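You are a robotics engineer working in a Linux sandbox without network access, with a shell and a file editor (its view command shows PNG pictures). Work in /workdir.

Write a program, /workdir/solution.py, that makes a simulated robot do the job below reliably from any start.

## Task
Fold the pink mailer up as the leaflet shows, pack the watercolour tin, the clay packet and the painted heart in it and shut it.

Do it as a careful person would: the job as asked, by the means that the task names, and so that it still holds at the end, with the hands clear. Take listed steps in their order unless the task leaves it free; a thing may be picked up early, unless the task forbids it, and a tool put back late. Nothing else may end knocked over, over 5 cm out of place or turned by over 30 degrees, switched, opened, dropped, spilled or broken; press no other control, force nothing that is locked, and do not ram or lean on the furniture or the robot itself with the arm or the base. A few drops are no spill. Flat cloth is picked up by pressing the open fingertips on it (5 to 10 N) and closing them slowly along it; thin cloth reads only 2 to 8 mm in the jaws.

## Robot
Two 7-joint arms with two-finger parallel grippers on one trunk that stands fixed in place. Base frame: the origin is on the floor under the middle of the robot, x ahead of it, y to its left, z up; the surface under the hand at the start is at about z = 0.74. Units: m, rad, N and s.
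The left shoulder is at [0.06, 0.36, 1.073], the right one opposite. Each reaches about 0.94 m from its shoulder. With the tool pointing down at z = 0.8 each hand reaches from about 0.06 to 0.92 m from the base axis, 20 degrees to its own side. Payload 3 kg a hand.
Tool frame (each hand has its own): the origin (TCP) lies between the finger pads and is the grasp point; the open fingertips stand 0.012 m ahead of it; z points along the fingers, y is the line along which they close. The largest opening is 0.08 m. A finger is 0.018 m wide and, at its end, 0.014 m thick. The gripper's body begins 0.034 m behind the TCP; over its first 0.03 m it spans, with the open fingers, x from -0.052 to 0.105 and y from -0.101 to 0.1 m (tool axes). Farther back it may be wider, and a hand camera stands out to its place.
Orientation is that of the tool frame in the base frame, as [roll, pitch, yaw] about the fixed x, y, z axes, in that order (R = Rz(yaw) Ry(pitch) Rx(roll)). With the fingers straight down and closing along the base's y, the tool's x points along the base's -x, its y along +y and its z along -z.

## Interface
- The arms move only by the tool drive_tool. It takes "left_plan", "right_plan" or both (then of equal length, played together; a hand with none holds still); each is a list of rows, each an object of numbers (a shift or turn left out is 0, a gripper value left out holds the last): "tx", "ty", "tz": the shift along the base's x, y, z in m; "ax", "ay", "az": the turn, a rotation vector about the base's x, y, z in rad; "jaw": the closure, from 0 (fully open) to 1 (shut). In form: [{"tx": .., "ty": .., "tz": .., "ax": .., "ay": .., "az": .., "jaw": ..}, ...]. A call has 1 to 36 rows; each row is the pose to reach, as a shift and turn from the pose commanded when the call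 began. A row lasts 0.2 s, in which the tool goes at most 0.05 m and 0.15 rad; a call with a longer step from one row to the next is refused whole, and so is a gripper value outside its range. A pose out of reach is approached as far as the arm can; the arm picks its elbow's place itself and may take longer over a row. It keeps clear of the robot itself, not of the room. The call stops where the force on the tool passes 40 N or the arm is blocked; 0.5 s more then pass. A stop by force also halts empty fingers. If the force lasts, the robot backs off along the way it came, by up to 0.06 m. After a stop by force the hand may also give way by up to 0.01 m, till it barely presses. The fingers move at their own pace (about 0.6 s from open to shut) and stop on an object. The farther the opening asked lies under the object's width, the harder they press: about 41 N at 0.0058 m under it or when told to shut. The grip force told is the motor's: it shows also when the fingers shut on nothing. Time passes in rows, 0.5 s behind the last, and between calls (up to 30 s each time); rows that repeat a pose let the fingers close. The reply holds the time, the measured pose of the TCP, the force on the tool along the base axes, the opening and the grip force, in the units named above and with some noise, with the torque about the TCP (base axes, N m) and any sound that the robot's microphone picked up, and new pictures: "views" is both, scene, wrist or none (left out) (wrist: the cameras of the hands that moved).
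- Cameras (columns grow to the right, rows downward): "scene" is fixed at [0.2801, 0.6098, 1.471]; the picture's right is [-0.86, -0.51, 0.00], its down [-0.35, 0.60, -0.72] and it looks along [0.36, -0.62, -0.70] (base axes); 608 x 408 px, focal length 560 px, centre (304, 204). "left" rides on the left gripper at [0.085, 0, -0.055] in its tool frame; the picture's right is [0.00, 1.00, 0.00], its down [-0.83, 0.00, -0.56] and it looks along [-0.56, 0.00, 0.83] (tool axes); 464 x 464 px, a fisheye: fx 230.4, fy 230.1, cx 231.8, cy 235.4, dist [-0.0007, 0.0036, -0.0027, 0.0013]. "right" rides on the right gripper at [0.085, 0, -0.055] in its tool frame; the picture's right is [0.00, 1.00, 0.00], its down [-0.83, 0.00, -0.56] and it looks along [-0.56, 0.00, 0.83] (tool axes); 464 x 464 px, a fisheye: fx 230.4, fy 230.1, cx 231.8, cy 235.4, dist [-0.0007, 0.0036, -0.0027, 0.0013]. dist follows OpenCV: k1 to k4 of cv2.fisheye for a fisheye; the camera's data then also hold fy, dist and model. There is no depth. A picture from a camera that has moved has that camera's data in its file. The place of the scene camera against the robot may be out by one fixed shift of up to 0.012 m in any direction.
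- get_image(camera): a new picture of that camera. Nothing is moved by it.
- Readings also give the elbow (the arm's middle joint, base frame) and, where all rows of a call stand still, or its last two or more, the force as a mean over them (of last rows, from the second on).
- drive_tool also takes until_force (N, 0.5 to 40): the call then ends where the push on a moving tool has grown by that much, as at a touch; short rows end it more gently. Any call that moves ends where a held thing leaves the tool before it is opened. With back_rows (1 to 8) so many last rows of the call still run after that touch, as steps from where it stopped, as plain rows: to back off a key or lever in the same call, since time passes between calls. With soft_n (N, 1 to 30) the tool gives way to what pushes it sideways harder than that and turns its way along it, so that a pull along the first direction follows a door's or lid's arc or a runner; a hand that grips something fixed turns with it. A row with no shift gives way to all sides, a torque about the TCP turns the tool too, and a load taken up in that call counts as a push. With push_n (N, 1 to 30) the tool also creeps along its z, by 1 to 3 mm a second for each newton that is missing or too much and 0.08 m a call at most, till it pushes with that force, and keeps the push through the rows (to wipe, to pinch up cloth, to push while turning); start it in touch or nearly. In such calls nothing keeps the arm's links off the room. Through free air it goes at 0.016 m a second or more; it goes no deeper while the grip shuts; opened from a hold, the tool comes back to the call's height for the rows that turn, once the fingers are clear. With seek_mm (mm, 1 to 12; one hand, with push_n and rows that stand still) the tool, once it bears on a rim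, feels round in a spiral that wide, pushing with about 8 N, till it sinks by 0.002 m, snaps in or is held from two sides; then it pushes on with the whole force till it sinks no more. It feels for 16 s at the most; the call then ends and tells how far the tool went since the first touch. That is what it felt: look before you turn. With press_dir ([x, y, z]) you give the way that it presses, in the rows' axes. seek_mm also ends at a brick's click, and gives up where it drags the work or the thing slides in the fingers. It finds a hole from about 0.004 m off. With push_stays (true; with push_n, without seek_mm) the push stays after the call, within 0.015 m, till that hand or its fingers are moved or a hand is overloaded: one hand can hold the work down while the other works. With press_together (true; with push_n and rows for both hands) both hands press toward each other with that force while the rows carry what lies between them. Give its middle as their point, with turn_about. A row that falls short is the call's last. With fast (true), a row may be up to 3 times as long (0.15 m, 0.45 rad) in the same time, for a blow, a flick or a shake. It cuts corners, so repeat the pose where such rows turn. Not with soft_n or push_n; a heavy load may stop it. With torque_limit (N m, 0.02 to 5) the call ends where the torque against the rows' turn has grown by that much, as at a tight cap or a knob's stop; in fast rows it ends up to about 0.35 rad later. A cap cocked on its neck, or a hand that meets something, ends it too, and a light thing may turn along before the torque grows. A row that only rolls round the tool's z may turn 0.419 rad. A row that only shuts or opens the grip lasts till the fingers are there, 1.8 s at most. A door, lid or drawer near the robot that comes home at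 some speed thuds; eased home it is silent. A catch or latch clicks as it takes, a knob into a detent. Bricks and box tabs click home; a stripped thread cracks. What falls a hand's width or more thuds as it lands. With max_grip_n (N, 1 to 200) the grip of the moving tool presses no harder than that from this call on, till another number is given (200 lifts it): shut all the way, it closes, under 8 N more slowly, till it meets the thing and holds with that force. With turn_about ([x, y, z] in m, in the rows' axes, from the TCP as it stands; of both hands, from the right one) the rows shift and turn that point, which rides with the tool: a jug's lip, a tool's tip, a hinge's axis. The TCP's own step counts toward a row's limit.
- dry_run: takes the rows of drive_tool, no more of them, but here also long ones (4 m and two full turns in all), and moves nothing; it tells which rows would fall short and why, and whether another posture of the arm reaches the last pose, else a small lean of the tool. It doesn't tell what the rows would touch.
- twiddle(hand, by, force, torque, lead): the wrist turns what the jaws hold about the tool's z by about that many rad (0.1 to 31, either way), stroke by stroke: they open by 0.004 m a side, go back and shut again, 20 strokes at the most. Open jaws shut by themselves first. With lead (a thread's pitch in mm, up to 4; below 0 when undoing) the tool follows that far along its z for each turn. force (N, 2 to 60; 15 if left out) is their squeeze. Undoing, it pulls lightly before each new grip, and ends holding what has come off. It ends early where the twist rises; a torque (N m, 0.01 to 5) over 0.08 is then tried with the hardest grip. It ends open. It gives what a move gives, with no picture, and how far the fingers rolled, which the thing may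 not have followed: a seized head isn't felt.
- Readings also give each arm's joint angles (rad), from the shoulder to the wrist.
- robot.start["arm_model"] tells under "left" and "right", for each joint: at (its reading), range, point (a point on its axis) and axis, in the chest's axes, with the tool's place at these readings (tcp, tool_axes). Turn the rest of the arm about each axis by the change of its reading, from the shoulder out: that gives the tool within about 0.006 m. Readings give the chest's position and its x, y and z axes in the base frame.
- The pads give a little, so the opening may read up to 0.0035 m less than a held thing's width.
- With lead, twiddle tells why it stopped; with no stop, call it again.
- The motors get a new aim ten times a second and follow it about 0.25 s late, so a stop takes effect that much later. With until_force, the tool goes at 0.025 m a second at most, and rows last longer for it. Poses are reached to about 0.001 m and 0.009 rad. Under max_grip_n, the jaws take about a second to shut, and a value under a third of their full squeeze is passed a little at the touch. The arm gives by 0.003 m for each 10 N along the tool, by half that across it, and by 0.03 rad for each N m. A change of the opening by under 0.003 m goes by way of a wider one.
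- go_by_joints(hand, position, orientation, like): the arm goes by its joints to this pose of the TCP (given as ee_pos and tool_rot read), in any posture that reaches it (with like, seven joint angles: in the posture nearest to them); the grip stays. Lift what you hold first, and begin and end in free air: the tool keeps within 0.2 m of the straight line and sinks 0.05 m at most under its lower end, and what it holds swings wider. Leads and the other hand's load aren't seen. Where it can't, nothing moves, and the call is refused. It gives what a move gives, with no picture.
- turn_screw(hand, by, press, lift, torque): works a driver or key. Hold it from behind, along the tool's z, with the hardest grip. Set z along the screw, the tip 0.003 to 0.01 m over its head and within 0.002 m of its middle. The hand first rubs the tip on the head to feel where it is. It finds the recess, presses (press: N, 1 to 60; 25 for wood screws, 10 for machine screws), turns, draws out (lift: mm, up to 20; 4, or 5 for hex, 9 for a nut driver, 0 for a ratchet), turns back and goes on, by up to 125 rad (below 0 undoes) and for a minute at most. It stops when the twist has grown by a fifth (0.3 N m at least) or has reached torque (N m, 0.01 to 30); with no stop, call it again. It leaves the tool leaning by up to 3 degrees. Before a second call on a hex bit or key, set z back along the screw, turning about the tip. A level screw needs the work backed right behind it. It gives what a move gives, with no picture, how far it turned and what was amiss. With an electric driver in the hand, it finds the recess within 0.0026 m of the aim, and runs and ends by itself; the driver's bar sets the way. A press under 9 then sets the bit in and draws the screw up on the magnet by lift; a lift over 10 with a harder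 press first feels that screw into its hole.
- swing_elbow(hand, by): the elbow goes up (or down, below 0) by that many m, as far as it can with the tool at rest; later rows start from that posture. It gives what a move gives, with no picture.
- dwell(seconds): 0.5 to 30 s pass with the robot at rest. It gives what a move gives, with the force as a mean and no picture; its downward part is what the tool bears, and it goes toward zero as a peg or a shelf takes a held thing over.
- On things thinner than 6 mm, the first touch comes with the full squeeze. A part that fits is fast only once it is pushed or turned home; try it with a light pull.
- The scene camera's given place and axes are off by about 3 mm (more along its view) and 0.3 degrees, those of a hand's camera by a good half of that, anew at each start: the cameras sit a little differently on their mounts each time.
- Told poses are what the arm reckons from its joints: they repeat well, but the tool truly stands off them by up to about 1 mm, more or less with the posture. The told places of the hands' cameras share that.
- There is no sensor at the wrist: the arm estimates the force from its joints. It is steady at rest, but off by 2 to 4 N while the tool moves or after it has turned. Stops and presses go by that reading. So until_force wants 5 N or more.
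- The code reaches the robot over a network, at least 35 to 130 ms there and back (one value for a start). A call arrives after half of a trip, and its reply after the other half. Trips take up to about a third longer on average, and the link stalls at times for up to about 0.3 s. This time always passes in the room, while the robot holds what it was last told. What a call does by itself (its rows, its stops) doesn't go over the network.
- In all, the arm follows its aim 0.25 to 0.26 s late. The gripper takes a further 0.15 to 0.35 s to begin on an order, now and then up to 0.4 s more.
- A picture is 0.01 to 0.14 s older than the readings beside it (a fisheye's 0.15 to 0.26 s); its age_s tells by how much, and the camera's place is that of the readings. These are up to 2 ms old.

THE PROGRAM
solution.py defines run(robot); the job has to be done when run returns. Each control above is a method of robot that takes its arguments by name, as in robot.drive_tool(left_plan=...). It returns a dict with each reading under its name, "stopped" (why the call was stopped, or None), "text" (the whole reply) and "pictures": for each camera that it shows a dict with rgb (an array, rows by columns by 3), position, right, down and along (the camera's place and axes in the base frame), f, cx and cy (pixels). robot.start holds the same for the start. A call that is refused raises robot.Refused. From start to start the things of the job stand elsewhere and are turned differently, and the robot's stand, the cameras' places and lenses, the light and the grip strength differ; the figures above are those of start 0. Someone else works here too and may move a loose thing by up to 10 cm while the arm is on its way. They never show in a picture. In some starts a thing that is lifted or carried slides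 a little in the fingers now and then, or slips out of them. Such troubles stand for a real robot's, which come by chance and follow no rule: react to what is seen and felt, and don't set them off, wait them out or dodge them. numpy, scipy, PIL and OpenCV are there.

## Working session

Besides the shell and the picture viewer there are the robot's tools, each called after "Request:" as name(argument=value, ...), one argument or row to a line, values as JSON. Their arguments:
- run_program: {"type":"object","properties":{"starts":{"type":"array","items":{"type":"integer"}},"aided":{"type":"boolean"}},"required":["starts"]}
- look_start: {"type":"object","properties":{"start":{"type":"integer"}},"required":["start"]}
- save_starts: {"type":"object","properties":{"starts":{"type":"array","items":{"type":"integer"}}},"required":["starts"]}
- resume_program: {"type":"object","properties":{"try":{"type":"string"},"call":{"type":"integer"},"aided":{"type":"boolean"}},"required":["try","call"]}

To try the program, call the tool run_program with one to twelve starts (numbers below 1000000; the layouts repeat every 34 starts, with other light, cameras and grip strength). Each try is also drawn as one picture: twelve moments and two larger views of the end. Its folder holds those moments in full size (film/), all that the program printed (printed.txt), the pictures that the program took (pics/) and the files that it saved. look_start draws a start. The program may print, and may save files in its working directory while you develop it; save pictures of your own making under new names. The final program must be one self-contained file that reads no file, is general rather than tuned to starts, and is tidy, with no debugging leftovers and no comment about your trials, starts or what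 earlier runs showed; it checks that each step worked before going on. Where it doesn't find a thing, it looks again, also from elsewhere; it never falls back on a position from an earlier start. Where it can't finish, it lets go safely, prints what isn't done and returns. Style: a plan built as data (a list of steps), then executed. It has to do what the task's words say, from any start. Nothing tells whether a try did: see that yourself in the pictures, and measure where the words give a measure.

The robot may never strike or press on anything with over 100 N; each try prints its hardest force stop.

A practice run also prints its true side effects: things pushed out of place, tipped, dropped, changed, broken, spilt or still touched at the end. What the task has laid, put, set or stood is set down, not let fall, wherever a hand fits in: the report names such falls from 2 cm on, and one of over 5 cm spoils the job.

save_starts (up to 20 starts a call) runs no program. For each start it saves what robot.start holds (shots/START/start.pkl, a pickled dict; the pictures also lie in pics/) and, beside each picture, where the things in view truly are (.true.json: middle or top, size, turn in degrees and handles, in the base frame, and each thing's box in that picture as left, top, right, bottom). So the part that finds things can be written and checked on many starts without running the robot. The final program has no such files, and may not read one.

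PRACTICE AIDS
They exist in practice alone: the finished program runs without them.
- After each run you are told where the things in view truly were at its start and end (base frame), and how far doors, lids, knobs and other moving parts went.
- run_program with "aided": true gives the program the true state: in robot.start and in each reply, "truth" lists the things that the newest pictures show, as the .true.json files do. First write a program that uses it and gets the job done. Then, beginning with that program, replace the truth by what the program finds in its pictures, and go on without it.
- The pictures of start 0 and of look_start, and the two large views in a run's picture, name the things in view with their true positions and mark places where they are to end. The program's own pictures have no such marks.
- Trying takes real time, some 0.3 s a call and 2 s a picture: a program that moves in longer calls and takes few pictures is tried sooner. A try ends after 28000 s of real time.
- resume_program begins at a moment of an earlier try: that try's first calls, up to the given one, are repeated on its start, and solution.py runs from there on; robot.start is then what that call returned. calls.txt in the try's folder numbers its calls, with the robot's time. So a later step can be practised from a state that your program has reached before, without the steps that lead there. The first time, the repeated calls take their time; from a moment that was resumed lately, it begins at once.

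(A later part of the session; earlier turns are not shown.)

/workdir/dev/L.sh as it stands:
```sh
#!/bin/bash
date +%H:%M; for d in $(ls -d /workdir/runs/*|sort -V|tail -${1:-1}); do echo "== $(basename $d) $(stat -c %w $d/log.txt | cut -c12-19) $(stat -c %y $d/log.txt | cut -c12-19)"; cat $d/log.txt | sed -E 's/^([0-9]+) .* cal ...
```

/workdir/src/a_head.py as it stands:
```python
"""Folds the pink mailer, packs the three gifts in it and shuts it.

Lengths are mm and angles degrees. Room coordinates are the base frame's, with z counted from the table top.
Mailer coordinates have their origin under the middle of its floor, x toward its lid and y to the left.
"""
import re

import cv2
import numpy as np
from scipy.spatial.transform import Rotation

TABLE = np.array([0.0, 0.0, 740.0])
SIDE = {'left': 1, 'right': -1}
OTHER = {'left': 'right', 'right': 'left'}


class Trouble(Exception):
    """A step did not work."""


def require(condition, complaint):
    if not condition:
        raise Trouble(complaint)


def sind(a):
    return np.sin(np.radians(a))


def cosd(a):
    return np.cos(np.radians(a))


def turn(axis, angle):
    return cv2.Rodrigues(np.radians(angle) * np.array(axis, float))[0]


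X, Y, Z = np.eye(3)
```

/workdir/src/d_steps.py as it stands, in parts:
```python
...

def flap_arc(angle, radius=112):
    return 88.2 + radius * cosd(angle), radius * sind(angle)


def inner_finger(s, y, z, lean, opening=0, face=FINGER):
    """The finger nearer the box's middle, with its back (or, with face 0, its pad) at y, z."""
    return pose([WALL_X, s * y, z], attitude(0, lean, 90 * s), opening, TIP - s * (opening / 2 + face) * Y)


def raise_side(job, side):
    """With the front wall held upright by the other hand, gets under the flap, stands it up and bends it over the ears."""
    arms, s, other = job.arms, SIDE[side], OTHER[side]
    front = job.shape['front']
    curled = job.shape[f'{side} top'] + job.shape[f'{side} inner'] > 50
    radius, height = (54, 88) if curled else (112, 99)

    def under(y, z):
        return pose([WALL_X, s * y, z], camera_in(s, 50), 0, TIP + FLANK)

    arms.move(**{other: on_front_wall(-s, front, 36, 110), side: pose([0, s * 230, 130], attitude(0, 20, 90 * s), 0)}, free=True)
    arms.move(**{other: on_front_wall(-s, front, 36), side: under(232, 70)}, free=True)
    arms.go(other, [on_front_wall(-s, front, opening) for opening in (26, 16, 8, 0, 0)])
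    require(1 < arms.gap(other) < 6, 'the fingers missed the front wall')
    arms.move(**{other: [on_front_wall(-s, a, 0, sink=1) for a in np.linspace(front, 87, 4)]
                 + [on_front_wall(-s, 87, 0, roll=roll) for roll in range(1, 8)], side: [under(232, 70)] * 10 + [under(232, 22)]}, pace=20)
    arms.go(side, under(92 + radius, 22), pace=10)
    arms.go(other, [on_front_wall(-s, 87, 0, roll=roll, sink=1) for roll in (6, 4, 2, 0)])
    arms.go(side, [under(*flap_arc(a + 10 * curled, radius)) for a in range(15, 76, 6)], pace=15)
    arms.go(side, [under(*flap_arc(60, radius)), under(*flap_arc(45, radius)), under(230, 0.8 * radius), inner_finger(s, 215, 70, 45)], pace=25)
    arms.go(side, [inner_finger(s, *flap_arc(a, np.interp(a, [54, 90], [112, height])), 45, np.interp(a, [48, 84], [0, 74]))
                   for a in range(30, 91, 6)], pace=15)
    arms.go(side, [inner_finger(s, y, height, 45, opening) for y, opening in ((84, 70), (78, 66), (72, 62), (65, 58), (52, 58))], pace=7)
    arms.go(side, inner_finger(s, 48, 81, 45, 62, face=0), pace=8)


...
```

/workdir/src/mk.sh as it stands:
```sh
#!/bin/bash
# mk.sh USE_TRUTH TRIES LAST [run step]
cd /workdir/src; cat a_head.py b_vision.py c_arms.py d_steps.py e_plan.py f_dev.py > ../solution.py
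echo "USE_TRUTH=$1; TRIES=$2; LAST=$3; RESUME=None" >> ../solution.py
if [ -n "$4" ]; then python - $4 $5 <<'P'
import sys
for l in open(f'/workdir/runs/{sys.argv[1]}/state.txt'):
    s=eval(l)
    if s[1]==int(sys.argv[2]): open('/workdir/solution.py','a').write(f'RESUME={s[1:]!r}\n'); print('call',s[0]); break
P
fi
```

Request:
resume_program(
  try="043_start124",
  call=184,
)

```text
start 124: the program ran to its end; ended at 444 s after 42 calls; force stops 0; side effects: none; picture: runs/050_start124/film.png
truly, at the start (base frame, m): pink mailer middle [0.523, 0.32, 0.741], turned -81.0 degrees; watercolour tin middle [0.64, -0.05, 0.754], turned -80.0 degrees; pink mailer inside top [0.527, 0.321, 0.743], turned -81.0 degrees; clay packet middle [0.556, -0.059, 0.754], turned -89.0 degrees; painted heart middle [0.471, -0.068, 0.754], turned -74.0 degrees; pink mailer left front ear middle [0.423, 0.414, 0.741], turned to -0.0 degrees (shut 90.0, open 0.0); pink mailer left outer wall middle [0.504, 0.438, 0.741], turned to -0.0 degrees (shut 90.0, open 0.0); pink mailer left wall top middle [0.498, 0.473, 0.741], turned to 0.0 degrees (shut 90.0, open 0.0); pink mailer front wall middle [0.439, 0.306, 0.741], turned to 0.0 degrees (shut 90.0, open 0.0); pink mailer left inner wall middle [0.493, 0.507, 0.741], turned to 0.0 degrees (shut 90.0, open 0.0); pink mailer left back ear middle [0.589, 0.441, 0.741], turned to 0.0 degrees (shut 90.0, open 0.0); gift board middle [0.556, -0.059, 0.743], turned -84.0 degrees; pink mailer back wall middle [0.608, 0.334, 0.741], turned to -0.0 degrees (shut 90.0, open 0.0); pink mailer right front ear middle [0.458, 0.199, 0.741], turned to -0.0 degrees (shut 90.0, open 0.0); pink mailer right outer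 wall middle [0.543, 0.202, 0.741], turned to -0.0 degrees (shut 90.0, open 0.0); pink mailer left lid wing middle [0.675, 0.446, 0.741], turned to 0.0 degrees (shut 90.0, open 0.0)
truly, at the end (base frame, m): pink mailer middle [0.456, 0.428, 0.741], turned -82.0 degrees; watercolour tin middle [0.64, -0.05, 0.754], turned -80.0 degrees; pink mailer inside top [0.46, 0.429, 0.743], turned -82.0 degrees; clay packet middle [0.556, -0.059, 0.754], turned -89.0 degrees; painted heart middle [0.471, -0.068, 0.754], turned -74.0 degrees; pink mailer tuck flap middle [0.546, 0.44, 0.934], turned to 1.2 degrees (shut 90.0, open 0.0); pink mailer right lid wing middle [0.546, 0.339, 0.855], turned to 0.0 degrees (shut 90.0, open 0.0); pink mailer right inner wall middle [0.476, 0.28, 0.79], turned to 5.9 degrees (shut 90.0, open 0.0); pink mailer right back ear middle [0.506, 0.342, 0.776], turned to 73.7 degrees (shut 90.0, open 0.0); pink mailer right front ear middle [0.434, 0.333, 0.774], turned to 75.0 degrees (shut 90.0, open 0.0); pink mailer right wall top middle [0.476, 0.279, 0.755], turned to 77.7 degrees (shut 90.0, open 0.0); pink mailer lid middle [0.532, 0.438, 0.855], turned to 1.3 degrees (shut 90.0, open 0.0); pink mailer right outer wall middle [0.472, 0.31, 0.747], turned to 9.4 degrees (shut 90.0, open 0.0); pink mailer left lid wing middle [0.519, 0.538, 0.855], turned to 0.1 degrees (shut 90.0, open 0.0); pink mailer back wall middle [0.516, 0.436, 0.772], turned to 78.1 degrees (shut 90.0, open 0.0); pink mailer front wall middle [0.399, 0.42, 0.772], turned to 82.5 degrees (shut 90.0, open 0.0)
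truly, parts that move: pink mailer left front ear turns from 90 (shut) to 0 (open) degrees: -0 at the start, -0 to 75.2 on the way, 74.8 at the end; pink mailer left outer wall turns from 90 (shut) to 0 (open) degrees: -0 at the start, -0 to 5.5 on the way, 0 at the end; pink mailer left wall top turns from 90 (shut) to 0 (open) degrees: 0 at the start, 0 to 0.9 on the way, 0.9 at the end; pink mailer front wall turns from 90 (shut) to 0 (open) degrees: 0 at the start, 0 to 87.4 on the way, 82.5 at the end; pink mailer left inner wall turns from 90 (shut) to 0 (open) degrees: 0 at the start, 0 to 0.5 on the way, 0.5 at the end; pink mailer left back ear turns from 90 (shut) to 0 (open) degrees: 0 at the start, 0 to 73 on the way, 72.6 at the end; pink mailer back wall turns from 90 (shut) to 0 (open) degrees: -0 at the start, -0 to 91.1 on the way, 78.1 at the end; pink mailer right front ear turns from 90 (shut) to 0 (open) degrees: -0 at the start, -0 to 106.8 on the way, 75 at the end
```

```bash
cd /workdir && dev/L.sh 1 | cut -c1-700
```

```text
03:33
== 050_start124 03:30:44 03:32:55
 fit q=0.85 1s x=476.0 y=362.9 floor=7.4 front=80 back=76 RFE=9 RBE=72 RO=36 RT=-5 RI=-6
[7 c7] PRINT 35 the tabs did not click home PRINT 42 fold and lock the right wallEND 444.4
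```

```bash
cd /workdir && python - <<'P'
def sub(s,a,b):
    assert s.count(a)==1,(s.count(a),a); return s.replace(a,b)
p='src/d_steps.py'; s=open(p).read()
s=sub(s,"    curled = job.shape[f'{side} top'] + job.shape[f'{side} inner'] > 50\n    radius, height = (54, 88) if curled else (112, 99)\n","")
s=sub(s,'''def flap_arc(angle, radius=112):''','''def flap_arc(angle, radius=112):''')
s=sub(s,"under(92 + radius, 22)","under(204, 22)")
s=sub(s,"flap_arc(a + 10 * curled, radius)","flap_arc(a)")
s=sub(s,"[under(*flap_arc(60, radius)), under(*flap_arc(45, radius)), under(230, 0.8 * radius),","[under(*flap_arc(60)), under(*flap_arc(45)), under(230, 90),")
s=sub(s,"[112, height]","[112, 100]"); s=sub(s,"inner_finger(s, y, height, 45","inner_finger(s, y, 99, 45")
open(p,'w').write(s)
P
src/mk.sh 0 1 17; python -c "import solution"; cat src/{a_head,b_vision,c_arms,d_steps,e_plan}.py > /tmp/f.py; python -m pyflakes /tmp/f.py 2>&1 | head -5
```

```text
python3.13: No module named pyflakes
```

Request:
run_program(
  starts=[123,124,127,128,129,130,131,132,133,107,134,135],
  aided=true,
)

```text
start 123: the program ran to its end; ended at 696 s after 345 calls; force stops 0; side effects: none; picture: runs/051_start123/film.png
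truly, at the start (base frame, m): pink mailer middle [0.59, 0.201, 0.741], turned -88.0 degrees; watercolour tin middle [0.678, -0.159, 0.754], turned -90.0 degrees; pink mailer inside top [0.594, 0.201, 0.743], turned -88.0 degrees; clay packet middle [0.594, -0.153, 0.754], turned -99.0 degrees; painted heart middle [0.508, -0.147, 0.754], turned -84.0 degrees; pink mailer left outer wall middle [0.586, 0.321, 0.741], turned to -0.0 degrees (shut 90.0, open 0.0); pink mailer left wall top middle [0.585, 0.356, 0.741], turned to 0.0 degrees (shut 90.0, open 0.0); pink mailer left back ear middle [0.671, 0.312, 0.741], turned to 0.0 degrees (shut 90.0, open 0.0); pink mailer left inner wall middle [0.584, 0.39, 0.741], turned to 0.0 degrees (shut 90.0, open 0.0); pink mailer left front ear middle [0.503, 0.307, 0.741], turned to -0.0 degrees (shut 90.0, open 0.0); pink mailer back wall middle [0.676, 0.204, 0.741], turned to -0.0 degrees (shut 90.0, open 0.0); pink mailer left lid wing middle [0.757, 0.306, 0.741], turned to 0.0 degrees (shut 90.0, open 0.0); pink mailer front wall middle [0.505, 0.198, 0.741], turned to 0.0 degrees (shut 90.0, open 0.0); pink mailer lid middle [0.759, 0.206, 0.741], turned to -0.0 degrees (shut 90.0, open 0.0); gift board middle [0.594, -0.153, 0.743], turned -94.0 degrees; pink mailer right back ear middle [0.677, 0.095, 0.741], turned to 0.0 degrees (shut 90.0, open 0.0)
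truly, at the end (base frame, m): pink mailer right wall top middle [0.498, 0.099, 0.805], turned to 88.2 degrees (shut 90.0, open 0.0); pink mailer left wall top middle [0.5, 0.27, 0.805], turned to 89.1 degrees (shut 90.0, open 0.0); pink mailer right outer wall middle [0.498, 0.096, 0.773], turned to 89.6 degrees (shut 90.0, open 0.0); pink mailer left outer wall middle [0.5, 0.273, 0.773], turned to 89.6 degrees (shut 90.0, open 0.0); pink mailer right inner wall middle [0.498, 0.103, 0.774], turned to 91.1 degrees (shut 90.0, open 0.0); pink mailer left inner wall middle [0.5, 0.266, 0.774], turned to 90.2 degrees (shut 90.0, open 0.0); gift board middle [0.594, -0.153, 0.743], turned -94.0 degrees; pink mailer lid middle [0.5, 0.184, 0.802], turned to 91.3 degrees (shut 90.0, open 0.0); pink mailer tuck flap middle [0.448, 0.185, 0.772], turned to 88.2 degrees (shut 90.0, open 0.0); pink mailer front wall middle [0.444, 0.185, 0.773], turned to 86.7 degrees (shut 90.0, open 0.0); yellow napkin middle [0.858, 0.581, 0.764], its own corners [[0.891, 0.567, 0.744], [0.93, 0.504, 0.751], [0.776, 0.631, 0.741], [0.87, 0.646, 0.74]], 21% lying open
truly, parts that move: pink mailer left outer wall turns from 90 (shut) to 0 (open) degrees: -0 at the start, -0.1 to 90.4 on the way, 89.6 at the end; pink mailer left wall top turns from 90 (shut) to 0 (open) degrees: 0 at the start, -0.6 to 94.5 on the way, 89.1 at the end; pink mailer left back ear turns from 90 (shut) to 0 (open) degrees: 0 at the start, -1.3 to 126.1 on the way, 89.4 at the end; pink mailer left inner wall turns from 90 (shut) to 0 (open) degrees: 0 at the start, 0 to 106 on the way, 90.2 at the end; pink mailer left front ear turns from 90 (shut) to 0 (open) degrees: -0 at the start, -6.5 to 129.9 on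 the way, 89.4 at the end; pink mailer back wall turns from 90 (shut) to 0 (open) degrees: -0 at the start, -0 to 91.2 on the way, 91.2 at the end; pink mailer left lid wing turns from 90 (shut) to 0 (open) degrees: 0 at the start, -0.1 to 132.3 on the way, 89 at the end; pink mailer front wall turns from 90 (shut) to 0 (open) degrees: 0 at the start, 0 to 139.3 on the way, 86.7 at the end

start 124: the program ran to its end; ended at 642 s after 315 calls; force stops 0; side effects: none; picture: runs/051_start124/film.png
truly, at the start (base frame, m): pink mailer middle [0.523, 0.32, 0.741], turned -81.0 degrees; watercolour tin middle [0.64, -0.05, 0.754], turned -80.0 degrees; pink mailer inside top [0.527, 0.321, 0.743], turned -81.0 degrees; clay packet middle [0.556, -0.059, 0.754], turned -89.0 degrees; painted heart middle [0.471, -0.068, 0.754], turned -74.0 degrees; pink mailer left front ear middle [0.423, 0.414, 0.741], turned to -0.0 degrees (shut 90.0, open 0.0); pink mailer left outer wall middle [0.504, 0.438, 0.741], turned to -0.0 degrees (shut 90.0, open 0.0); pink mailer left wall top middle [0.498, 0.473, 0.741], turned to 0.0 degrees (shut 90.0, open 0.0); pink mailer front wall middle [0.439, 0.306, 0.741], turned to 0.0 degrees (shut 90.0, open 0.0); pink mailer left inner wall middle [0.493, 0.507, 0.741], turned to 0.0 degrees (shut 90.0, open 0.0); pink mailer left back ear middle [0.589, 0.441, 0.741], turned to 0.0 degrees (shut 90.0, open 0.0); gift board middle [0.556, -0.059, 0.743], turned -84.0 degrees; pink mailer back wall middle [0.608, 0.334, 0.741], turned to -0.0 degrees (shut 90.0, open 0.0); pink mailer right front ear middle [0.458, 0.199, 0.741], turned to -0.0 degrees (shut 90.0, open 0.0); pink mailer right outer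 wall middle [0.543, 0.202, 0.741], turned to -0.0 degrees (shut 90.0, open 0.0); pink mailer left lid wing middle [0.675, 0.446, 0.741], turned to 0.0 degrees (shut 90.0, open 0.0)
truly, at the end (base frame, m): pink mailer right wall top middle [0.481, 0.108, 0.805], turned to 87.8 degrees (shut 90.0, open 0.0); pink mailer left wall top middle [0.479, 0.279, 0.805], turned to 88.1 degrees (shut 90.0, open 0.0); gift board middle [0.556, -0.059, 0.743], turned -84.0 degrees; pink mailer right outer wall middle [0.481, 0.105, 0.773], turned to 89.6 degrees (shut 90.0, open 0.0); pink mailer left outer wall middle [0.479, 0.282, 0.773], turned to 89.6 degrees (shut 90.0, open 0.0); pink mailer right inner wall middle [0.481, 0.112, 0.774], turned to 91.5 degrees (shut 90.0, open 0.0); pink mailer left inner wall middle [0.479, 0.275, 0.774], turned to 91.2 degrees (shut 90.0, open 0.0); pink mailer lid middle [0.48, 0.193, 0.802], turned to 91.3 degrees (shut 90.0, open 0.0); pink mailer tuck flap middle [0.428, 0.193, 0.772], turned to 88.2 degrees (shut 90.0, open 0.0); pink mailer front wall middle [0.424, 0.193, 0.773], turned to 86.8 degrees (shut 90.0, open 0.0); flower centre middle [0.443, -0.385, 0.747], turned 0.0 degrees; flower centre middle [0.497, -0.385, 0.747], turned 0.0 degrees; flower centre middle [0.551, -0.385, 0.747], turned 0.0 degrees; flower centre middle [0.605, -0.385, 0.747], turned 0.0 degrees; short stem middle [0.447, -0.458, 0.807], turned -90.0 degrees; tallest stem middle [0.555, -0.458, 0.827], turned -90.0 degrees
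truly, parts that move: pink mailer left front ear turns from 90 (shut) to 0 (open) degrees: -0 at the start, -6.7 to 133.2 on the way, 89.4 at the end; pink mailer left outer wall turns from 90 (shut) to 0 (open) degrees: -0 at the start, -0 to 90.4 on the way, 89.6 at the end; pink mailer left wall top turns from 90 (shut) to 0 (open) degrees: 0 at the start, -0.6 to 91.9 on the way, 88.1 at the end; pink mailer front wall turns from 90 (shut) to 0 (open) degrees: 0 at the start, 0 to 139.6 on the way, 86.8 at the end; pink mailer left inner wall turns from 90 (shut) to 0 (open) degrees: 0 at the start, 0 to 107.1 on the way, 91.2 at the end; pink mailer left back ear turns from 90 (shut) to 0 (open) degrees: 0 at the start, -1.4 to 123.3 on the way, 89.5 at the end; pink mailer back wall turns from 90 (shut) to 0 (open) degrees: -0 at the start, -0 to 91.2 on the way, 91.2 at the end; pink mailer right front ear turns from 90 (shut) to 0 (open) degrees: -0 at the start, -6.7 to 130.6 on the way, 89.4 at the end

start 127: the program ran to its end; ended at 782 s after 393 calls; force stops 0; side effects: none; picture: runs/051_start127/film.png
truly, at the start (base frame, m): pink mailer middle [0.628, 0.253, 0.741], turned -94.0 degrees; watercolour tin middle [0.738, -0.14, 0.754], turned -82.0 degrees; pink mailer inside top [0.632, 0.252, 0.743], turned -94.0 degrees; clay packet middle [0.653, -0.147, 0.754], turned -91.0 degrees; painted heart middle [0.567, -0.153, 0.754], turned -76.0 degrees; pink mailer left front ear middle [0.552, 0.368, 0.741], turned to -0.0 degrees (shut 90.0, open 0.0); pink mailer left outer wall middle [0.637, 0.372, 0.741], turned to -0.0 degrees (shut 90.0, open 0.0); pink mailer front wall middle [0.543, 0.259, 0.741],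 turned to 0.0 degrees (shut 90.0, open 0.0); pink mailer left wall top middle [0.64, 0.407, 0.741], turned to 0.0 degrees (shut 90.0, open 0.0); pink mailer left inner wall middle [0.642, 0.441, 0.741], turned to 0.0 degrees (shut 90.0, open 0.0); pink mailer left back ear middle [0.72, 0.355, 0.741], turned to 0.0 degrees (shut 90.0, open 0.0); pink mailer back wall middle [0.713, 0.246, 0.741], turned to -0.0 degrees (shut 90.0, open 0.0); pink mailer right front ear middle [0.536, 0.151, 0.741], turned to -0.0 degrees (shut 90.0, open 0.0); pink mailer right outer wall middle [0.619, 0.133, 0.741], turned to -0.0 degrees (shut 90.0, open 0.0); gift board middle [0.653, -0.147, 0.743], turned -86.0 degrees; pink mailer left lid wing middle [0.805, 0.34, 0.741], turned to 0.0 degrees (shut 90.0, open 0.0)
truly, at the end (base frame, m): pink mailer middle [0.537, 0.088, 0.741], turned -91.0 degrees; pink mailer right wall top middle [0.535, 0.003, 0.805], turned to 86.9 degrees (shut 90.0, open 0.0); pink mailer left wall top middle [0.539, 0.173, 0.805], turned to 88.9 degrees (shut 90.0, open 0.0); pink mailer right outer wall middle [0.535, -0.001, 0.773], turned to 89.6 degrees (shut 90.0, open 0.0); pink mailer left outer wall middle [0.539, 0.176, 0.773], turned to 89.6 degrees (shut 90.0, open 0.0); pink mailer right inner wall middle [0.535, 0.006, 0.774], turned to 92.4 degrees (shut 90.0, open 0.0); pink mailer left inner wall middle [0.539, 0.169, 0.774], turned to 90.4 degrees (shut 90.0, open 0.0); gift board middle [0.653, -0.147, 0.743], turned -86.0 degrees; pink mailer lid middle [0.537, 0.088, 0.802], turned to 91.3 degrees (shut 90.0, open 0.0); pink mailer tuck flap middle [0.486, 0.089, 0.772], turned to 88.2 degrees (shut 90.0, open 0.0); pink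 mailer front wall middle [0.481, 0.089, 0.773], turned to 86.3 degrees (shut 90.0, open 0.0); flower centre middle [0.543, -0.435, 0.747], turned 0.0 degrees; short stem middle [0.547, -0.508, 0.807], turned -90.0 degrees; shortest stem middle [0.601, -0.508, 0.797], turned -90.0 degrees; tallest stem middle [0.655, -0.508, 0.827], turned -90.0 degrees; stem block middle [0.628, -0.508, 0.754], turned -90.0 degrees
truly, parts that move: pink mailer left front ear turns from 90 (shut) to 0 (open) degrees: -0 at the start, -8.1 to 129.6 on the way, 89.4 at the end; pink mailer left outer wall turns from 90 (shut) to 0 (open) degrees: -0 at the start, -0.1 to 90.4 on the way, 89.6 at the end; pink mailer front wall turns from 90 (shut) to 0 (open) degrees: 0 at the start, 0 to 140.4 on the way, 86.3 at the end; pink mailer left wall top turns from 90 (shut) to 0 (open) degrees: 0 at the start, -0.6 to 96.8 on the way, 88.9 at the end; pink mailer left inner wall turns from 90 (shut) to 0 (open) degrees: 0 at the start, 0 to 108 on the way, 90.4 at the end; pink mailer left back ear turns from 90 (shut) to 0 (open) degrees: 0 at the start, -1.4 to 126.5 on the way, 89.4 at the end; pink mailer back wall turns from 90 (shut) to 0 (open) degrees: -0 at the start, -0 to 91.2 on the way, 91.2 at the end; pink mailer right front ear turns from 90 (shut) to 0 (open) degrees: -0 at the start, -8.1 to 126.7 on the way, 89.4 at the end

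start 128: the program ran to its end; ended at 651 s after 321 calls; force stops 0; side effects: none; picture: runs/051_start128/film.png
truly, at the start (base frame, m): pink mailer middle [0.58, 0.197, 0.741], turned -90.0 degrees; watercolour tin middle [0.683, -0.132, 0.754], turned -84.0 degrees; pink mailer inside top [0.584, 0.197, 0.743], turned -90.0 degrees; clay packet middle [0.598, -0.134, 0.754], turned -93.0 degrees; painted heart middle [0.512, -0.137, 0.754], turned -78.0 degrees; pink mailer left outer wall middle [0.581, 0.317, 0.741], turned to -0.0 degrees (shut 90.0, open 0.0); pink mailer left wall top middle [0.581, 0.352, 0.741], turned to 0.0 degrees (shut 90.0, open 0.0); pink mailer left inner wall middle [0.581, 0.386, 0.741], turned to 0.0 degrees (shut 90.0, open 0.0); pink mailer left front ear middle [0.496, 0.306, 0.741], turned to -0.0 degrees (shut 90.0, open 0.0); pink mailer left back ear middle [0.665, 0.306, 0.741], turned to 0.0 degrees (shut 90.0, open 0.0); pink mailer front wall middle [0.495, 0.197, 0.741], turned to 0.0 degrees (shut 90.0, open 0.0); pink mailer back wall middle [0.666, 0.197, 0.741], turned to -0.0 degrees (shut 90.0, open 0.0); pink mailer left lid wing middle [0.75, 0.297, 0.741], turned to 0.0 degrees (shut 90.0, open 0.0); gift board middle [0.598, -0.134, 0.743], turned -88.0 degrees; pink mailer lid middle [0.75, 0.197, 0.741], turned to -0.0 degrees (shut 90.0, open 0.0); pink mailer right front ear middle [0.496, 0.089, 0.741], turned to -0.0 degrees (shut 90.0, open 0.0)
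truly, at the end (base frame, m): pink mailer right wall top middle [0.514, 0.095, 0.805], turned to 87.4 degrees (shut 90.0, open 0.0); pink mailer left wall top middle [0.509, 0.265, 0.805], turned to 88.0 degrees (shut 90.0, open 0.0); pink mailer right outer wall middle [0.514, 0.092, 0.773], turned to 89.6 degrees (shut 90.0, open 0.0); pink mailer left outer wall middle [0.509, 0.269, 0.773], turned to 89.6 degrees (shut 90.0, open 0.0); pink mailer right inner wall middle [0.514, 0.099, 0.774], turned to 92.0 degrees (shut 90.0, open 0.0); pink mailer left inner wall middle [0.509, 0.261, 0.774], turned to 91.4 degrees (shut 90.0, open 0.0); gift board middle [0.598, -0.134, 0.743], turned -88.0 degrees; pink mailer lid middle [0.512, 0.18, 0.802], turned to 91.3 degrees (shut 90.0, open 0.0); pink mailer front wall middle [0.456, 0.178, 0.773], turned to 86.5 degrees (shut 90.0, open 0.0); yellow napkin middle [0.858, 0.581, 0.764], its own corners [[0.891, 0.567, 0.744], [0.93, 0.504, 0.751], [0.776, 0.631, 0.741], [0.87, 0.646, 0.74]], 21% lying open
truly, parts that move: pink mailer left outer wall turns from 90 (shut) to 0 (open) degrees: -0 at the start, -0 to 90.4 on the way, 89.6 at the end; pink mailer left wall top turns from 90 (shut) to 0 (open) degrees: 0 at the start, -0.6 to 92 on the way, 88 at the end; pink mailer left inner wall turns from 90 (shut) to 0 (open) degrees: 0 at the start, 0 to 107.1 on the way, 91.4 at the end; pink mailer left front ear turns from 90 (shut) to 0 (open) degrees: -0 at the start, -7.9 to 130.1 on the way, 89.4 at the end; pink mailer left back ear turns from 90 (shut) to 0 (open) degrees: 0 at the start, -1.4 to 125.8 on the way, 89.5 at the end; pink mailer front wall turns from 90 (shut) to 0 (open) degrees: 0 at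 the start, 0 to 140.3 on the way, 86.5 at the end; pink mailer back wall turns from 90 (shut) to 0 (open) degrees: -0 at the start, -0 to 91.2 on the way, 91.2 at the end; pink mailer left lid wing turns from 90 (shut) to 0 (open) degrees: 0 at the start, -0.9 to 127.9 on the way, 89 at the end

start 129: the program ran to its end; ended at 559 s after 329 calls; force stops 0; side effects: none; picture: runs/051_start129/film.png
truly, at the start (base frame, m): pink mailer middle [0.563, 0.175, 0.741], turned -90.0 degrees; watercolour tin middle [0.637, -0.148, 0.754], turned -78.0 degrees; pink mailer inside top [0.567, 0.175, 0.743], turned -90.0 degrees; clay packet middle [0.553, -0.161, 0.754], turned -87.0 degrees; painted heart middle [0.468, -0.173, 0.754], turned -72.0 degrees; pink mailer front wall middle [0.478, 0.175, 0.741], turned to 0.0 degrees (shut 90.0, open 0.0); pink mailer left front ear middle [0.479, 0.284, 0.741], turned to -0.0 degrees (shut 90.0, open 0.0); pink mailer left outer wall middle [0.563, 0.295, 0.741], turned to -0.0 degrees (shut 90.0, open 0.0); pink mailer left wall top middle [0.563, 0.33, 0.741], turned to 0.0 degrees (shut 90.0, open 0.0); pink mailer right front ear middle [0.479, 0.066, 0.741], turned to -0.0 degrees (shut 90.0, open 0.0); pink mailer left inner wall middle [0.563, 0.364, 0.741], turned to 0.0 degrees (shut 90.0, open 0.0); pink mailer back wall middle [0.649, 0.175, 0.741], turned to -0.0 degrees (shut 90.0, open 0.0); pink mailer left back ear middle [0.647, 0.284, 0.741], turned to 0.0 degrees (shut 90.0, open 0.0); pink mailer right outer wall middle [0.563, 0.055, 0.741], turned to -0.0 degrees (shut 90.0, open 0.0); pink mailer right wall top middle [0.563, 0.02, 0.741], turned to 0.0 degrees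 (shut 90.0, open 0.0); pink mailer right back ear middle [0.647, 0.066, 0.741], turned to 0.0 degrees (shut 90.0, open 0.0)
truly, at the end (base frame, m): pink mailer middle [0.502, 0.194, 0.741], turned -90.0 degrees; watercolour tin middle [0.503, 0.219, 0.751], turned 180.0 degrees; pink mailer inside top [0.506, 0.194, 0.743], turned -90.0 degrees; clay packet middle [0.553, -0.161, 0.754], turned -87.0 degrees; painted heart middle [0.468, -0.173, 0.754], turned -72.0 degrees; gift board middle [0.553, -0.161, 0.743], turned -82.0 degrees; pink mailer left lid wing middle [0.566, 0.295, 0.857], turned to 0.1 degrees (shut 90.0, open 0.0); pink mailer left wall top middle [0.502, 0.279, 0.805], turned to 88.9 degrees (shut 90.0, open 0.0); pink mailer right lid wing middle [0.567, 0.094, 0.857], turned to 0.0 degrees (shut 90.0, open 0.0); pink mailer tuck flap middle [0.573, 0.194, 0.936], turned to 1.3 degrees (shut 90.0, open 0.0); pink mailer left outer wall middle [0.501, 0.283, 0.773], turned to 89.5 degrees (shut 90.0, open 0.0); pink mailer left front ear middle [0.47, 0.279, 0.773], turned to 89.4 degrees (shut 90.0, open 0.0); pink mailer left inner wall middle [0.502, 0.275, 0.774], turned to 90.4 degrees (shut 90.0, open 0.0); pink mailer left back ear middle [0.535, 0.279, 0.774], turned to 89.4 degrees (shut 90.0, open 0.0); pink mailer right wall top middle [0.503, 0.109, 0.805], turned to 88.4 degrees (shut 90.0, open 0.0); pink mailer lid middle [0.567, 0.194, 0.856], turned to 0.9 degrees (shut 90.0, open 0.0)
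truly, parts that move: pink mailer front wall turns from 90 (shut) to 0 (open) degrees: 0 at the start, 0 to 139.7 on the way, 86.8 at the end; pink mailer left front ear turns from 90 (shut) to 0 (open) degrees: -0 at the start, -6.7 to 130 on the way, 89.4 at the end; pink mailer left outer wall turns from 90 (shut) to 0 (open) degrees: -0 at the start, -0 to 90.4 on the way, 89.5 at the end; pink mailer left wall top turns from 90 (shut) to 0 (open) degrees: 0 at the start, -0.5 to 92.9 on the way, 88.9 at the end; pink mailer right front ear turns from 90 (shut) to 0 (open) degrees: -0 at the start, -6.7 to 129.1 on the way, 89.4 at the end; pink mailer left inner wall turns from 90 (shut) to 0 (open) degrees: 0 at the start, 0 to 105.5 on the way, 90.4 at the end; pink mailer back wall turns from 90 (shut) to 0 (open) degrees: -0 at the start, -0 to 91.2 on the way, 84.3 at the end; pink mailer left back ear turns from 90 (shut) to 0 (open) degrees: 0 at the start, -1.4 to 124.3 on the way, 89.4 at the end

start 130: the program ran to its end; ended at 656 s after 319 calls; force stops 0; side effects: none; picture: runs/051_start130/film.png
truly, at the start (base frame, m): pink mailer middle [0.587, 0.201, 0.741], turned -88.0 degrees; watercolour tin middle [0.698, -0.135, 0.754], turned -84.0 degrees; pink mailer inside top [0.591, 0.202, 0.743], turned -88.0 degrees; clay packet middle [0.613, -0.139, 0.754], turned -93.0 degrees; painted heart middle [0.528, -0.142, 0.754], turned -78.0 degrees; gift board middle [0.613, -0.139, 0.743], turned -88.0 degrees; pink mailer left outer wall middle [0.583, 0.321, 0.741], turned to -0.0 degrees (shut 90.0, open 0.0); pink mailer left wall top middle [0.581, 0.356, 0.741], turned to 0.0 degrees (shut 90.0, open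 0.0); pink mailer left front ear middle [0.499, 0.307, 0.741], turned to -0.0 degrees (shut 90.0, open 0.0); pink mailer left back ear middle [0.667, 0.313, 0.741], turned to 0.0 degrees (shut 90.0, open 0.0); pink mailer left inner wall middle [0.58, 0.39, 0.741], turned to 0.0 degrees (shut 90.0, open 0.0); pink mailer front wall middle [0.502, 0.198, 0.741], turned to 0.0 degrees (shut 90.0, open 0.0); pink mailer back wall middle [0.673, 0.205, 0.741], turned to -0.0 degrees (shut 90.0, open 0.0); pink mailer left lid wing middle [0.753, 0.308, 0.741], turned to 0.0 degrees (shut 90.0, open 0.0); pink mailer lid middle [0.757, 0.208, 0.741], turned to -0.0 degrees (shut 90.0, open 0.0); pink mailer right outer wall middle [0.592, 0.082, 0.741], turned to -0.0 degrees (shut 90.0, open 0.0)
truly, at the end (base frame, m): pink mailer right wall top middle [0.504, 0.099, 0.805], turned to 87.5 degrees (shut 90.0, open 0.0); pink mailer left wall top middle [0.502, 0.269, 0.805], turned to 89.3 degrees (shut 90.0, open 0.0); pink mailer right outer wall middle [0.504, 0.095, 0.773], turned to 89.6 degrees (shut 90.0, open 0.0); pink mailer left outer wall middle [0.501, 0.273, 0.773], turned to 89.6 degrees (shut 90.0, open 0.0); pink mailer right inner wall middle [0.504, 0.103, 0.774], turned to 91.9 degrees (shut 90.0, open 0.0); pink mailer left inner wall middle [0.502, 0.265, 0.774], turned to 90.1 degrees (shut 90.0, open 0.0); gift board middle [0.613, -0.139, 0.743], turned -88.0 degrees; pink mailer lid middle [0.503, 0.184, 0.802], turned to 91.3 degrees (shut 90.0, open 0.0); pink mailer front wall middle [0.447, 0.183, 0.773], turned to 86.9 degrees (shut 90.0, open 0.0); yellow napkin middle [0.858, 0.581, 0.764], its own corners [[0.891, 0.567, 0.744],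 [0.93, 0.504, 0.751], [0.776, 0.631, 0.741], [0.87, 0.646, 0.74]], 21% lying open
truly, parts that move: pink mailer left outer wall turns from 90 (shut) to 0 (open) degrees: -0 at the start, -0.1 to 90.4 on the way, 89.6 at the end; pink mailer left wall top turns from 90 (shut) to 0 (open) degrees: 0 at the start, -0.5 to 93.7 on the way, 89.3 at the end; pink mailer left front ear turns from 90 (shut) to 0 (open) degrees: -0 at the start, -6.7 to 128.5 on the way, 89.4 at the end; pink mailer left back ear turns from 90 (shut) to 0 (open) degrees: 0 at the start, -1.4 to 125.5 on the way, 89.5 at the end; pink mailer left inner wall turns from 90 (shut) to 0 (open) degrees: 0 at the start, 0 to 107.9 on the way, 90.1 at the end; pink mailer front wall turns from 90 (shut) to 0 (open) degrees: 0 at the start, 0 to 139.5 on the way, 86.9 at the end; pink mailer back wall turns from 90 (shut) to 0 (open) degrees: -0 at the start, -0 to 91.2 on the way, 91.2 at the end; pink mailer left lid wing turns from 90 (shut) to 0 (open) degrees: 0 at the start, 0 to 132.4 on the way, 89 at the end

start 131: the program ran to its end; ended at 635 s after 310 calls; force stops 0; side effects: none; picture: runs/051_start131/film.png
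truly, at the start (base frame, m): pink mailer middle [0.584, 0.213, 0.741], turned -86.0 degrees; watercolour tin middle [0.686, -0.187, 0.754], turned -90.0 degrees; pink mailer inside top [0.588, 0.213, 0.743], turned -86.0 degrees; clay packet middle [0.601, -0.182, 0.754], turned -99.0 degrees; painted heart middle [0.516, -0.177, 0.754], turned -84.0 degrees; gift board middle [0.601, -0.182, 0.743], turned -94.0 degrees; pink mailer left outer wall middle [0.576, 0.332, 0.741], turned to -0.0 degrees (shut 90.0, open 0.0); pink mailer left back ear middle [0.66, 0.327, 0.741], turned to 0.0 degrees (shut 90.0, open 0.0); pink mailer left wall top middle [0.573, 0.367, 0.741], turned to 0.0 degrees (shut 90.0, open 0.0); pink mailer back wall middle [0.669, 0.219, 0.741], turned to -0.0 degrees (shut 90.0, open 0.0); pink mailer left inner wall middle [0.571, 0.401, 0.741], turned to 0.0 degrees (shut 90.0, open 0.0); pink mailer left front ear middle [0.493, 0.315, 0.741], turned to -0.0 degrees (shut 90.0, open 0.0); pink mailer left lid wing middle [0.746, 0.324, 0.741], turned to 0.0 degrees (shut 90.0, open 0.0); pink mailer front wall middle [0.499, 0.207, 0.741], turned to 0.0 degrees (shut 90.0, open 0.0); pink mailer lid middle [0.753, 0.225, 0.741], turned to -0.0 degrees (shut 90.0, open 0.0); pink mailer right back ear middle [0.675, 0.11, 0.741], turned to 0.0 degrees (shut 90.0, open 0.0)
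truly, at the end (base frame, m): pink mailer right wall top middle [0.504, 0.108, 0.805], turned to 88.1 degrees (shut 90.0, open 0.0); pink mailer left wall top middle [0.51, 0.278, 0.805], turned to 88.6 degrees (shut 90.0, open 0.0); pink mailer right outer wall middle [0.504, 0.105, 0.773], turned to 89.6 degrees (shut 90.0, open 0.0); pink mailer left outer wall middle [0.511, 0.282, 0.773], turned to 89.6 degrees (shut 90.0, open 0.0); pink mailer right inner wall middle [0.504, 0.112, 0.774], turned to 91.2 degrees (shut 90.0, open 0.0); pink mailer left inner wall middle [0.51, 0.275, 0.774], turned to 90.8 degrees (shut 90.0, open 0.0); pink mailer lid middle [0.507, 0.193, 0.802], turned to 91.3 degrees (shut 90.0, open 0.0); gift board middle [0.601, -0.182, 0.743], turned -94.0 degrees; pink mailer front wall middle [0.451, 0.195, 0.773], turned to 86.6 degrees (shut 90.0, open 0.0); yellow napkin middle [0.858, 0.581, 0.764], its own corners [[0.891, 0.567, 0.744], [0.93, 0.504, 0.751], [0.776, 0.631, 0.741], [0.87, 0.646, 0.74]], 21% lying open
truly, parts that move: pink mailer left outer wall turns from 90 (shut) to 0 (open) degrees: -0 at the start, -0.1 to 90.4 on the way, 89.6 at the end; pink mailer left back ear turns from 90 (shut) to 0 (open) degrees: 0 at the start, -1.4 to 124.9 on the way, 89.5 at the end; pink mailer left wall top turns from 90 (shut) to 0 (open) degrees: 0 at the start, -0.6 to 93.3 on the way, 88.6 at the end; pink mailer back wall turns from 90 (shut) to 0 (open) degrees: -0 at the start, -0 to 91.2 on the way, 91.2 at the end; pink mailer left inner wall turns from 90 (shut) to 0 (open) degrees: 0 at the start, 0 to 107.7 on the way, 90.8 at the end; pink mailer left front ear turns from 90 (shut) to 0 (open) degrees: -0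 at the start, -6.7 to 129.9 on the way, 89.4 at the end; pink mailer left lid wing turns from 90 (shut) to 0 (open) degrees: 0 at the start, -0.3 to 133.2 on the way, 89 at the end; pink mailer front wall turns from 90 (shut) to 0 (open) degrees: 0 at the start, 0 to 139.7 on the way, 86.6 at the end

start 132: the program ran to its end; ended at 645 s after 314 calls; force stops 0; side effects: painted heart was let fall 3 cm into its place; picture: runs/051_start132/film.png
truly, at the start (base frame, m): pink mailer middle [0.556, 0.313, 0.741], turned -98.0 degrees; watercolour tin middle [0.685, -0.09, 0.754], turned -93.0 degrees; pink mailer inside top [0.56, 0.312, 0.743], turned -98.0 degrees; clay packet middle [0.6, -0.08, 0.754], turned -102.0 degrees; painted heart middle [0.515, -0.07, 0.754], turned -87.0 degrees; pink mailer front wall middle [0.472, 0.325, 0.741], turned to 0.0 degrees (shut 90.0, open 0.0); pink mailer right front ear middle [0.458, 0.217, 0.741], turned to -0.0 degrees (shut 90.0, open 0.0); pink mailer right outer wall middle [0.54, 0.194, 0.741], turned to -0.0 degrees (shut 90.0, open 0.0); pink mailer right wall top middle [0.535, 0.16, 0.741], turned to 0.0 degrees (shut 90.0, open 0.0); pink mailer left front ear middle [0.488, 0.432, 0.741], turned to -0.0 degrees (shut 90.0, open 0.0); pink mailer right inner wall middle [0.53, 0.126, 0.741], turned to 0.0 degrees (shut 90.0, open 0.0); pink mailer back wall middle [0.641, 0.301, 0.741], turned to -0.0 degrees (shut 90.0, open 0.0); pink mailer left outer wall middle [0.573, 0.432, 0.741], turned to -0.0 degrees (shut 90.0, open 0.0); pink mailer right back ear middle [0.625, 0.194, 0.741], turned to 0.0 degrees (shut 90.0, open 0.0); gift board middle [0.6, -0.08,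 0.743], turned -97.0 degrees; pink mailer left wall top middle [0.578, 0.466, 0.741], turned to 0.0 degrees (shut 90.0, open 0.0)
truly, at the end (base frame, m): pink mailer right wall top middle [0.521, 0.098, 0.805], turned to 89.1 degrees (shut 90.0, open 0.0); pink mailer left wall top middle [0.52, 0.268, 0.805], turned to 89.5 degrees (shut 90.0, open 0.0); pink mailer right outer wall middle [0.521, 0.095, 0.773], turned to 89.6 degrees (shut 90.0, open 0.0); pink mailer left outer wall middle [0.52, 0.272, 0.773], turned to 89.6 degrees (shut 90.0, open 0.0); gift board middle [0.6, -0.08, 0.743], turned -97.0 degrees; pink mailer right inner wall middle [0.521, 0.102, 0.774], turned to 90.3 degrees (shut 90.0, open 0.0); pink mailer left inner wall middle [0.52, 0.265, 0.774], turned to 89.9 degrees (shut 90.0, open 0.0); pink mailer lid middle [0.521, 0.183, 0.802], turned to 91.3 degrees (shut 90.0, open 0.0); pink mailer front wall middle [0.465, 0.183, 0.773], turned to 86.8 degrees (shut 90.0, open 0.0); flower centre middle [0.655, -0.385, 0.747], turned 0.0 degrees; short stem middle [0.497, -0.458, 0.807], turned -90.0 degrees; tallest stem middle [0.605, -0.458, 0.827], turned -90.0 degrees; shortest stem middle [0.551, -0.458, 0.797], turned -90.0 degrees
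truly, parts that move: pink mailer front wall turns from 90 (shut) to 0 (open) degrees: 0 at the start, 0 to 140.9 on the way, 86.8 at the end; pink mailer right front ear turns from 90 (shut) to 0 (open) degrees: -0 at the start, -9.1 to 128.8 on the way, 89.4 at the end; pink mailer right outer wall turns from 90 (shut) to 0 (open) degrees: -0 at the start, -0.1 to 90.4 on the way, 89.6 at the end; pink mailer right wall top turns from 90 (shut) to 0 (open) degrees: 0 at the start, -0.5 to 97.8 on the way, 89.1 at the end; pink mailer left front ear turns from 90 (shut) to 0 (open) degrees: -0 at the start, -9.1 to 126.6 on the way, 89.4 at the end; pink mailer right inner wall turns from 90 (shut) to 0 (open) degrees: 0 at the start, 0 to 108.4 on the way, 90.3 at the end; pink mailer back wall turns from 90 (shut) to 0 (open) degrees: -0 at the start, -0 to 91.2 on the way, 91.2 at the end; pink mailer left outer wall turns from 90 (shut) to 0 (open) degrees: -0 at the start, -0.2 to 90.4 on the way, 89.6 at the end

start 133: the program ran to its end; ended at 637 s after 314 calls; force stops 0; side effects: none; picture: runs/051_start133/film.png
truly, at the start (base frame, m): pink mailer middle [0.504, 0.108, 0.741], turned -102.0 degrees; watercolour tin middle [0.651, -0.26, 0.754], turned -91.0 degrees; pink mailer inside top [0.508, 0.107, 0.743], turned -102.0 degrees; clay packet middle [0.567, -0.252, 0.754], turned -100.0 degrees; painted heart middle [0.481, -0.244, 0.754], turned -85.0 degrees; gift board middle [0.567, -0.252, 0.743], turned -95.0 degrees; pink mailer right inner wall middle [0.465, -0.077, 0.741], turned to 0.0 degrees (shut 90.0, open 0.0); pink mailer right wall top middle [0.472, -0.044, 0.741], turned to 0.0 degrees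 (shut 90.0, open 0.0); pink mailer left back ear middle [0.608, 0.197, 0.741], turned to 0.0 degrees (shut 90.0, open 0.0); pink mailer left lid wing middle [0.69, 0.171, 0.741], turned to 0.0 degrees (shut 90.0, open 0.0); pink mailer left outer wall middle [0.528, 0.225, 0.741], turned to -0.0 degrees (shut 90.0, open 0.0); pink mailer left wall top middle [0.536, 0.259, 0.741], turned to 0.0 degrees (shut 90.0, open 0.0); pink mailer right outer wall middle [0.479, -0.01, 0.741], turned to -0.0 degrees (shut 90.0, open 0.0); pink mailer left inner wall middle [0.543, 0.293, 0.741], turned to 0.0 degrees (shut 90.0, open 0.0); pink mailer right back ear middle [0.564, -0.016, 0.741], turned to 0.0 degrees (shut 90.0, open 0.0); pink mailer back wall middle [0.588, 0.09, 0.741], turned to -0.0 degrees (shut 90.0, open 0.0)
truly, at the end (base frame, m): pink mailer right wall top middle [0.477, 0.038, 0.805], turned to 88.6 degrees (shut 90.0, open 0.0); pink mailer left wall top middle [0.472, 0.208, 0.805], turned to 88.7 degrees (shut 90.0, open 0.0); pink mailer right outer wall middle [0.477, 0.035, 0.773], turned to 89.6 degrees (shut 90.0, open 0.0); pink mailer left outer wall middle [0.472, 0.212, 0.773], turned to 89.6 degrees (shut 90.0, open 0.0); pink mailer right inner wall middle [0.477, 0.042, 0.774], turned to 90.7 degrees (shut 90.0, open 0.0); pink mailer left inner wall middle [0.472, 0.205, 0.774], turned to 90.7 degrees (shut 90.0, open 0.0); gift board middle [0.567, -0.252, 0.743], turned -95.0 degrees; pink mailer lid middle [0.475, 0.123, 0.802], turned to 91.3 degrees (shut 90.0, open 0.0); pink mailer front wall middle [0.419, 0.122, 0.773], turned to 86.8 degrees (shut 90.0, open 0.0); yellow napkin middle [0.808, 0.481, 0.764], its own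 corners [[0.841, 0.467, 0.744], [0.88, 0.404, 0.751], [0.726, 0.531, 0.741], [0.82, 0.546, 0.74]], 21% lying open
truly, parts that move: pink mailer right inner wall turns from 90 (shut) to 0 (open) degrees: 0 at the start, 0 to 107.4 on the way, 90.7 at the end; pink mailer right wall top turns from 90 (shut) to 0 (open) degrees: 0 at the start, -0.6 to 97.7 on the way, 88.6 at the end; pink mailer left back ear turns from 90 (shut) to 0 (open) degrees: 0 at the start, -1.4 to 126.5 on the way, 89.5 at the end; pink mailer left lid wing turns from 90 (shut) to 0 (open) degrees: 0 at the start, -1.3 to 131.6 on the way, 89 at the end; pink mailer left outer wall turns from 90 (shut) to 0 (open) degrees: -0 at the start, -0.1 to 90.4 on the way, 89.6 at the end; pink mailer left wall top turns from 90 (shut) to 0 (open) degrees: 0 at the start, -0.6 to 92.8 on the way, 88.7 at the end; pink mailer right outer wall turns from 90 (shut) to 0 (open) degrees: -0 at the start, -0.1 to 90.5 on the way, 89.6 at the end; pink mailer left inner wall turns from 90 (shut) to 0 (open) degrees: 0 at the start, 0 to 101.8 on the way, 90.7 at the end

start 107: the program ran to its end; ended at 411 s after 226 calls; force stops 0; side effects: none; picture: runs/051_start107/film.png
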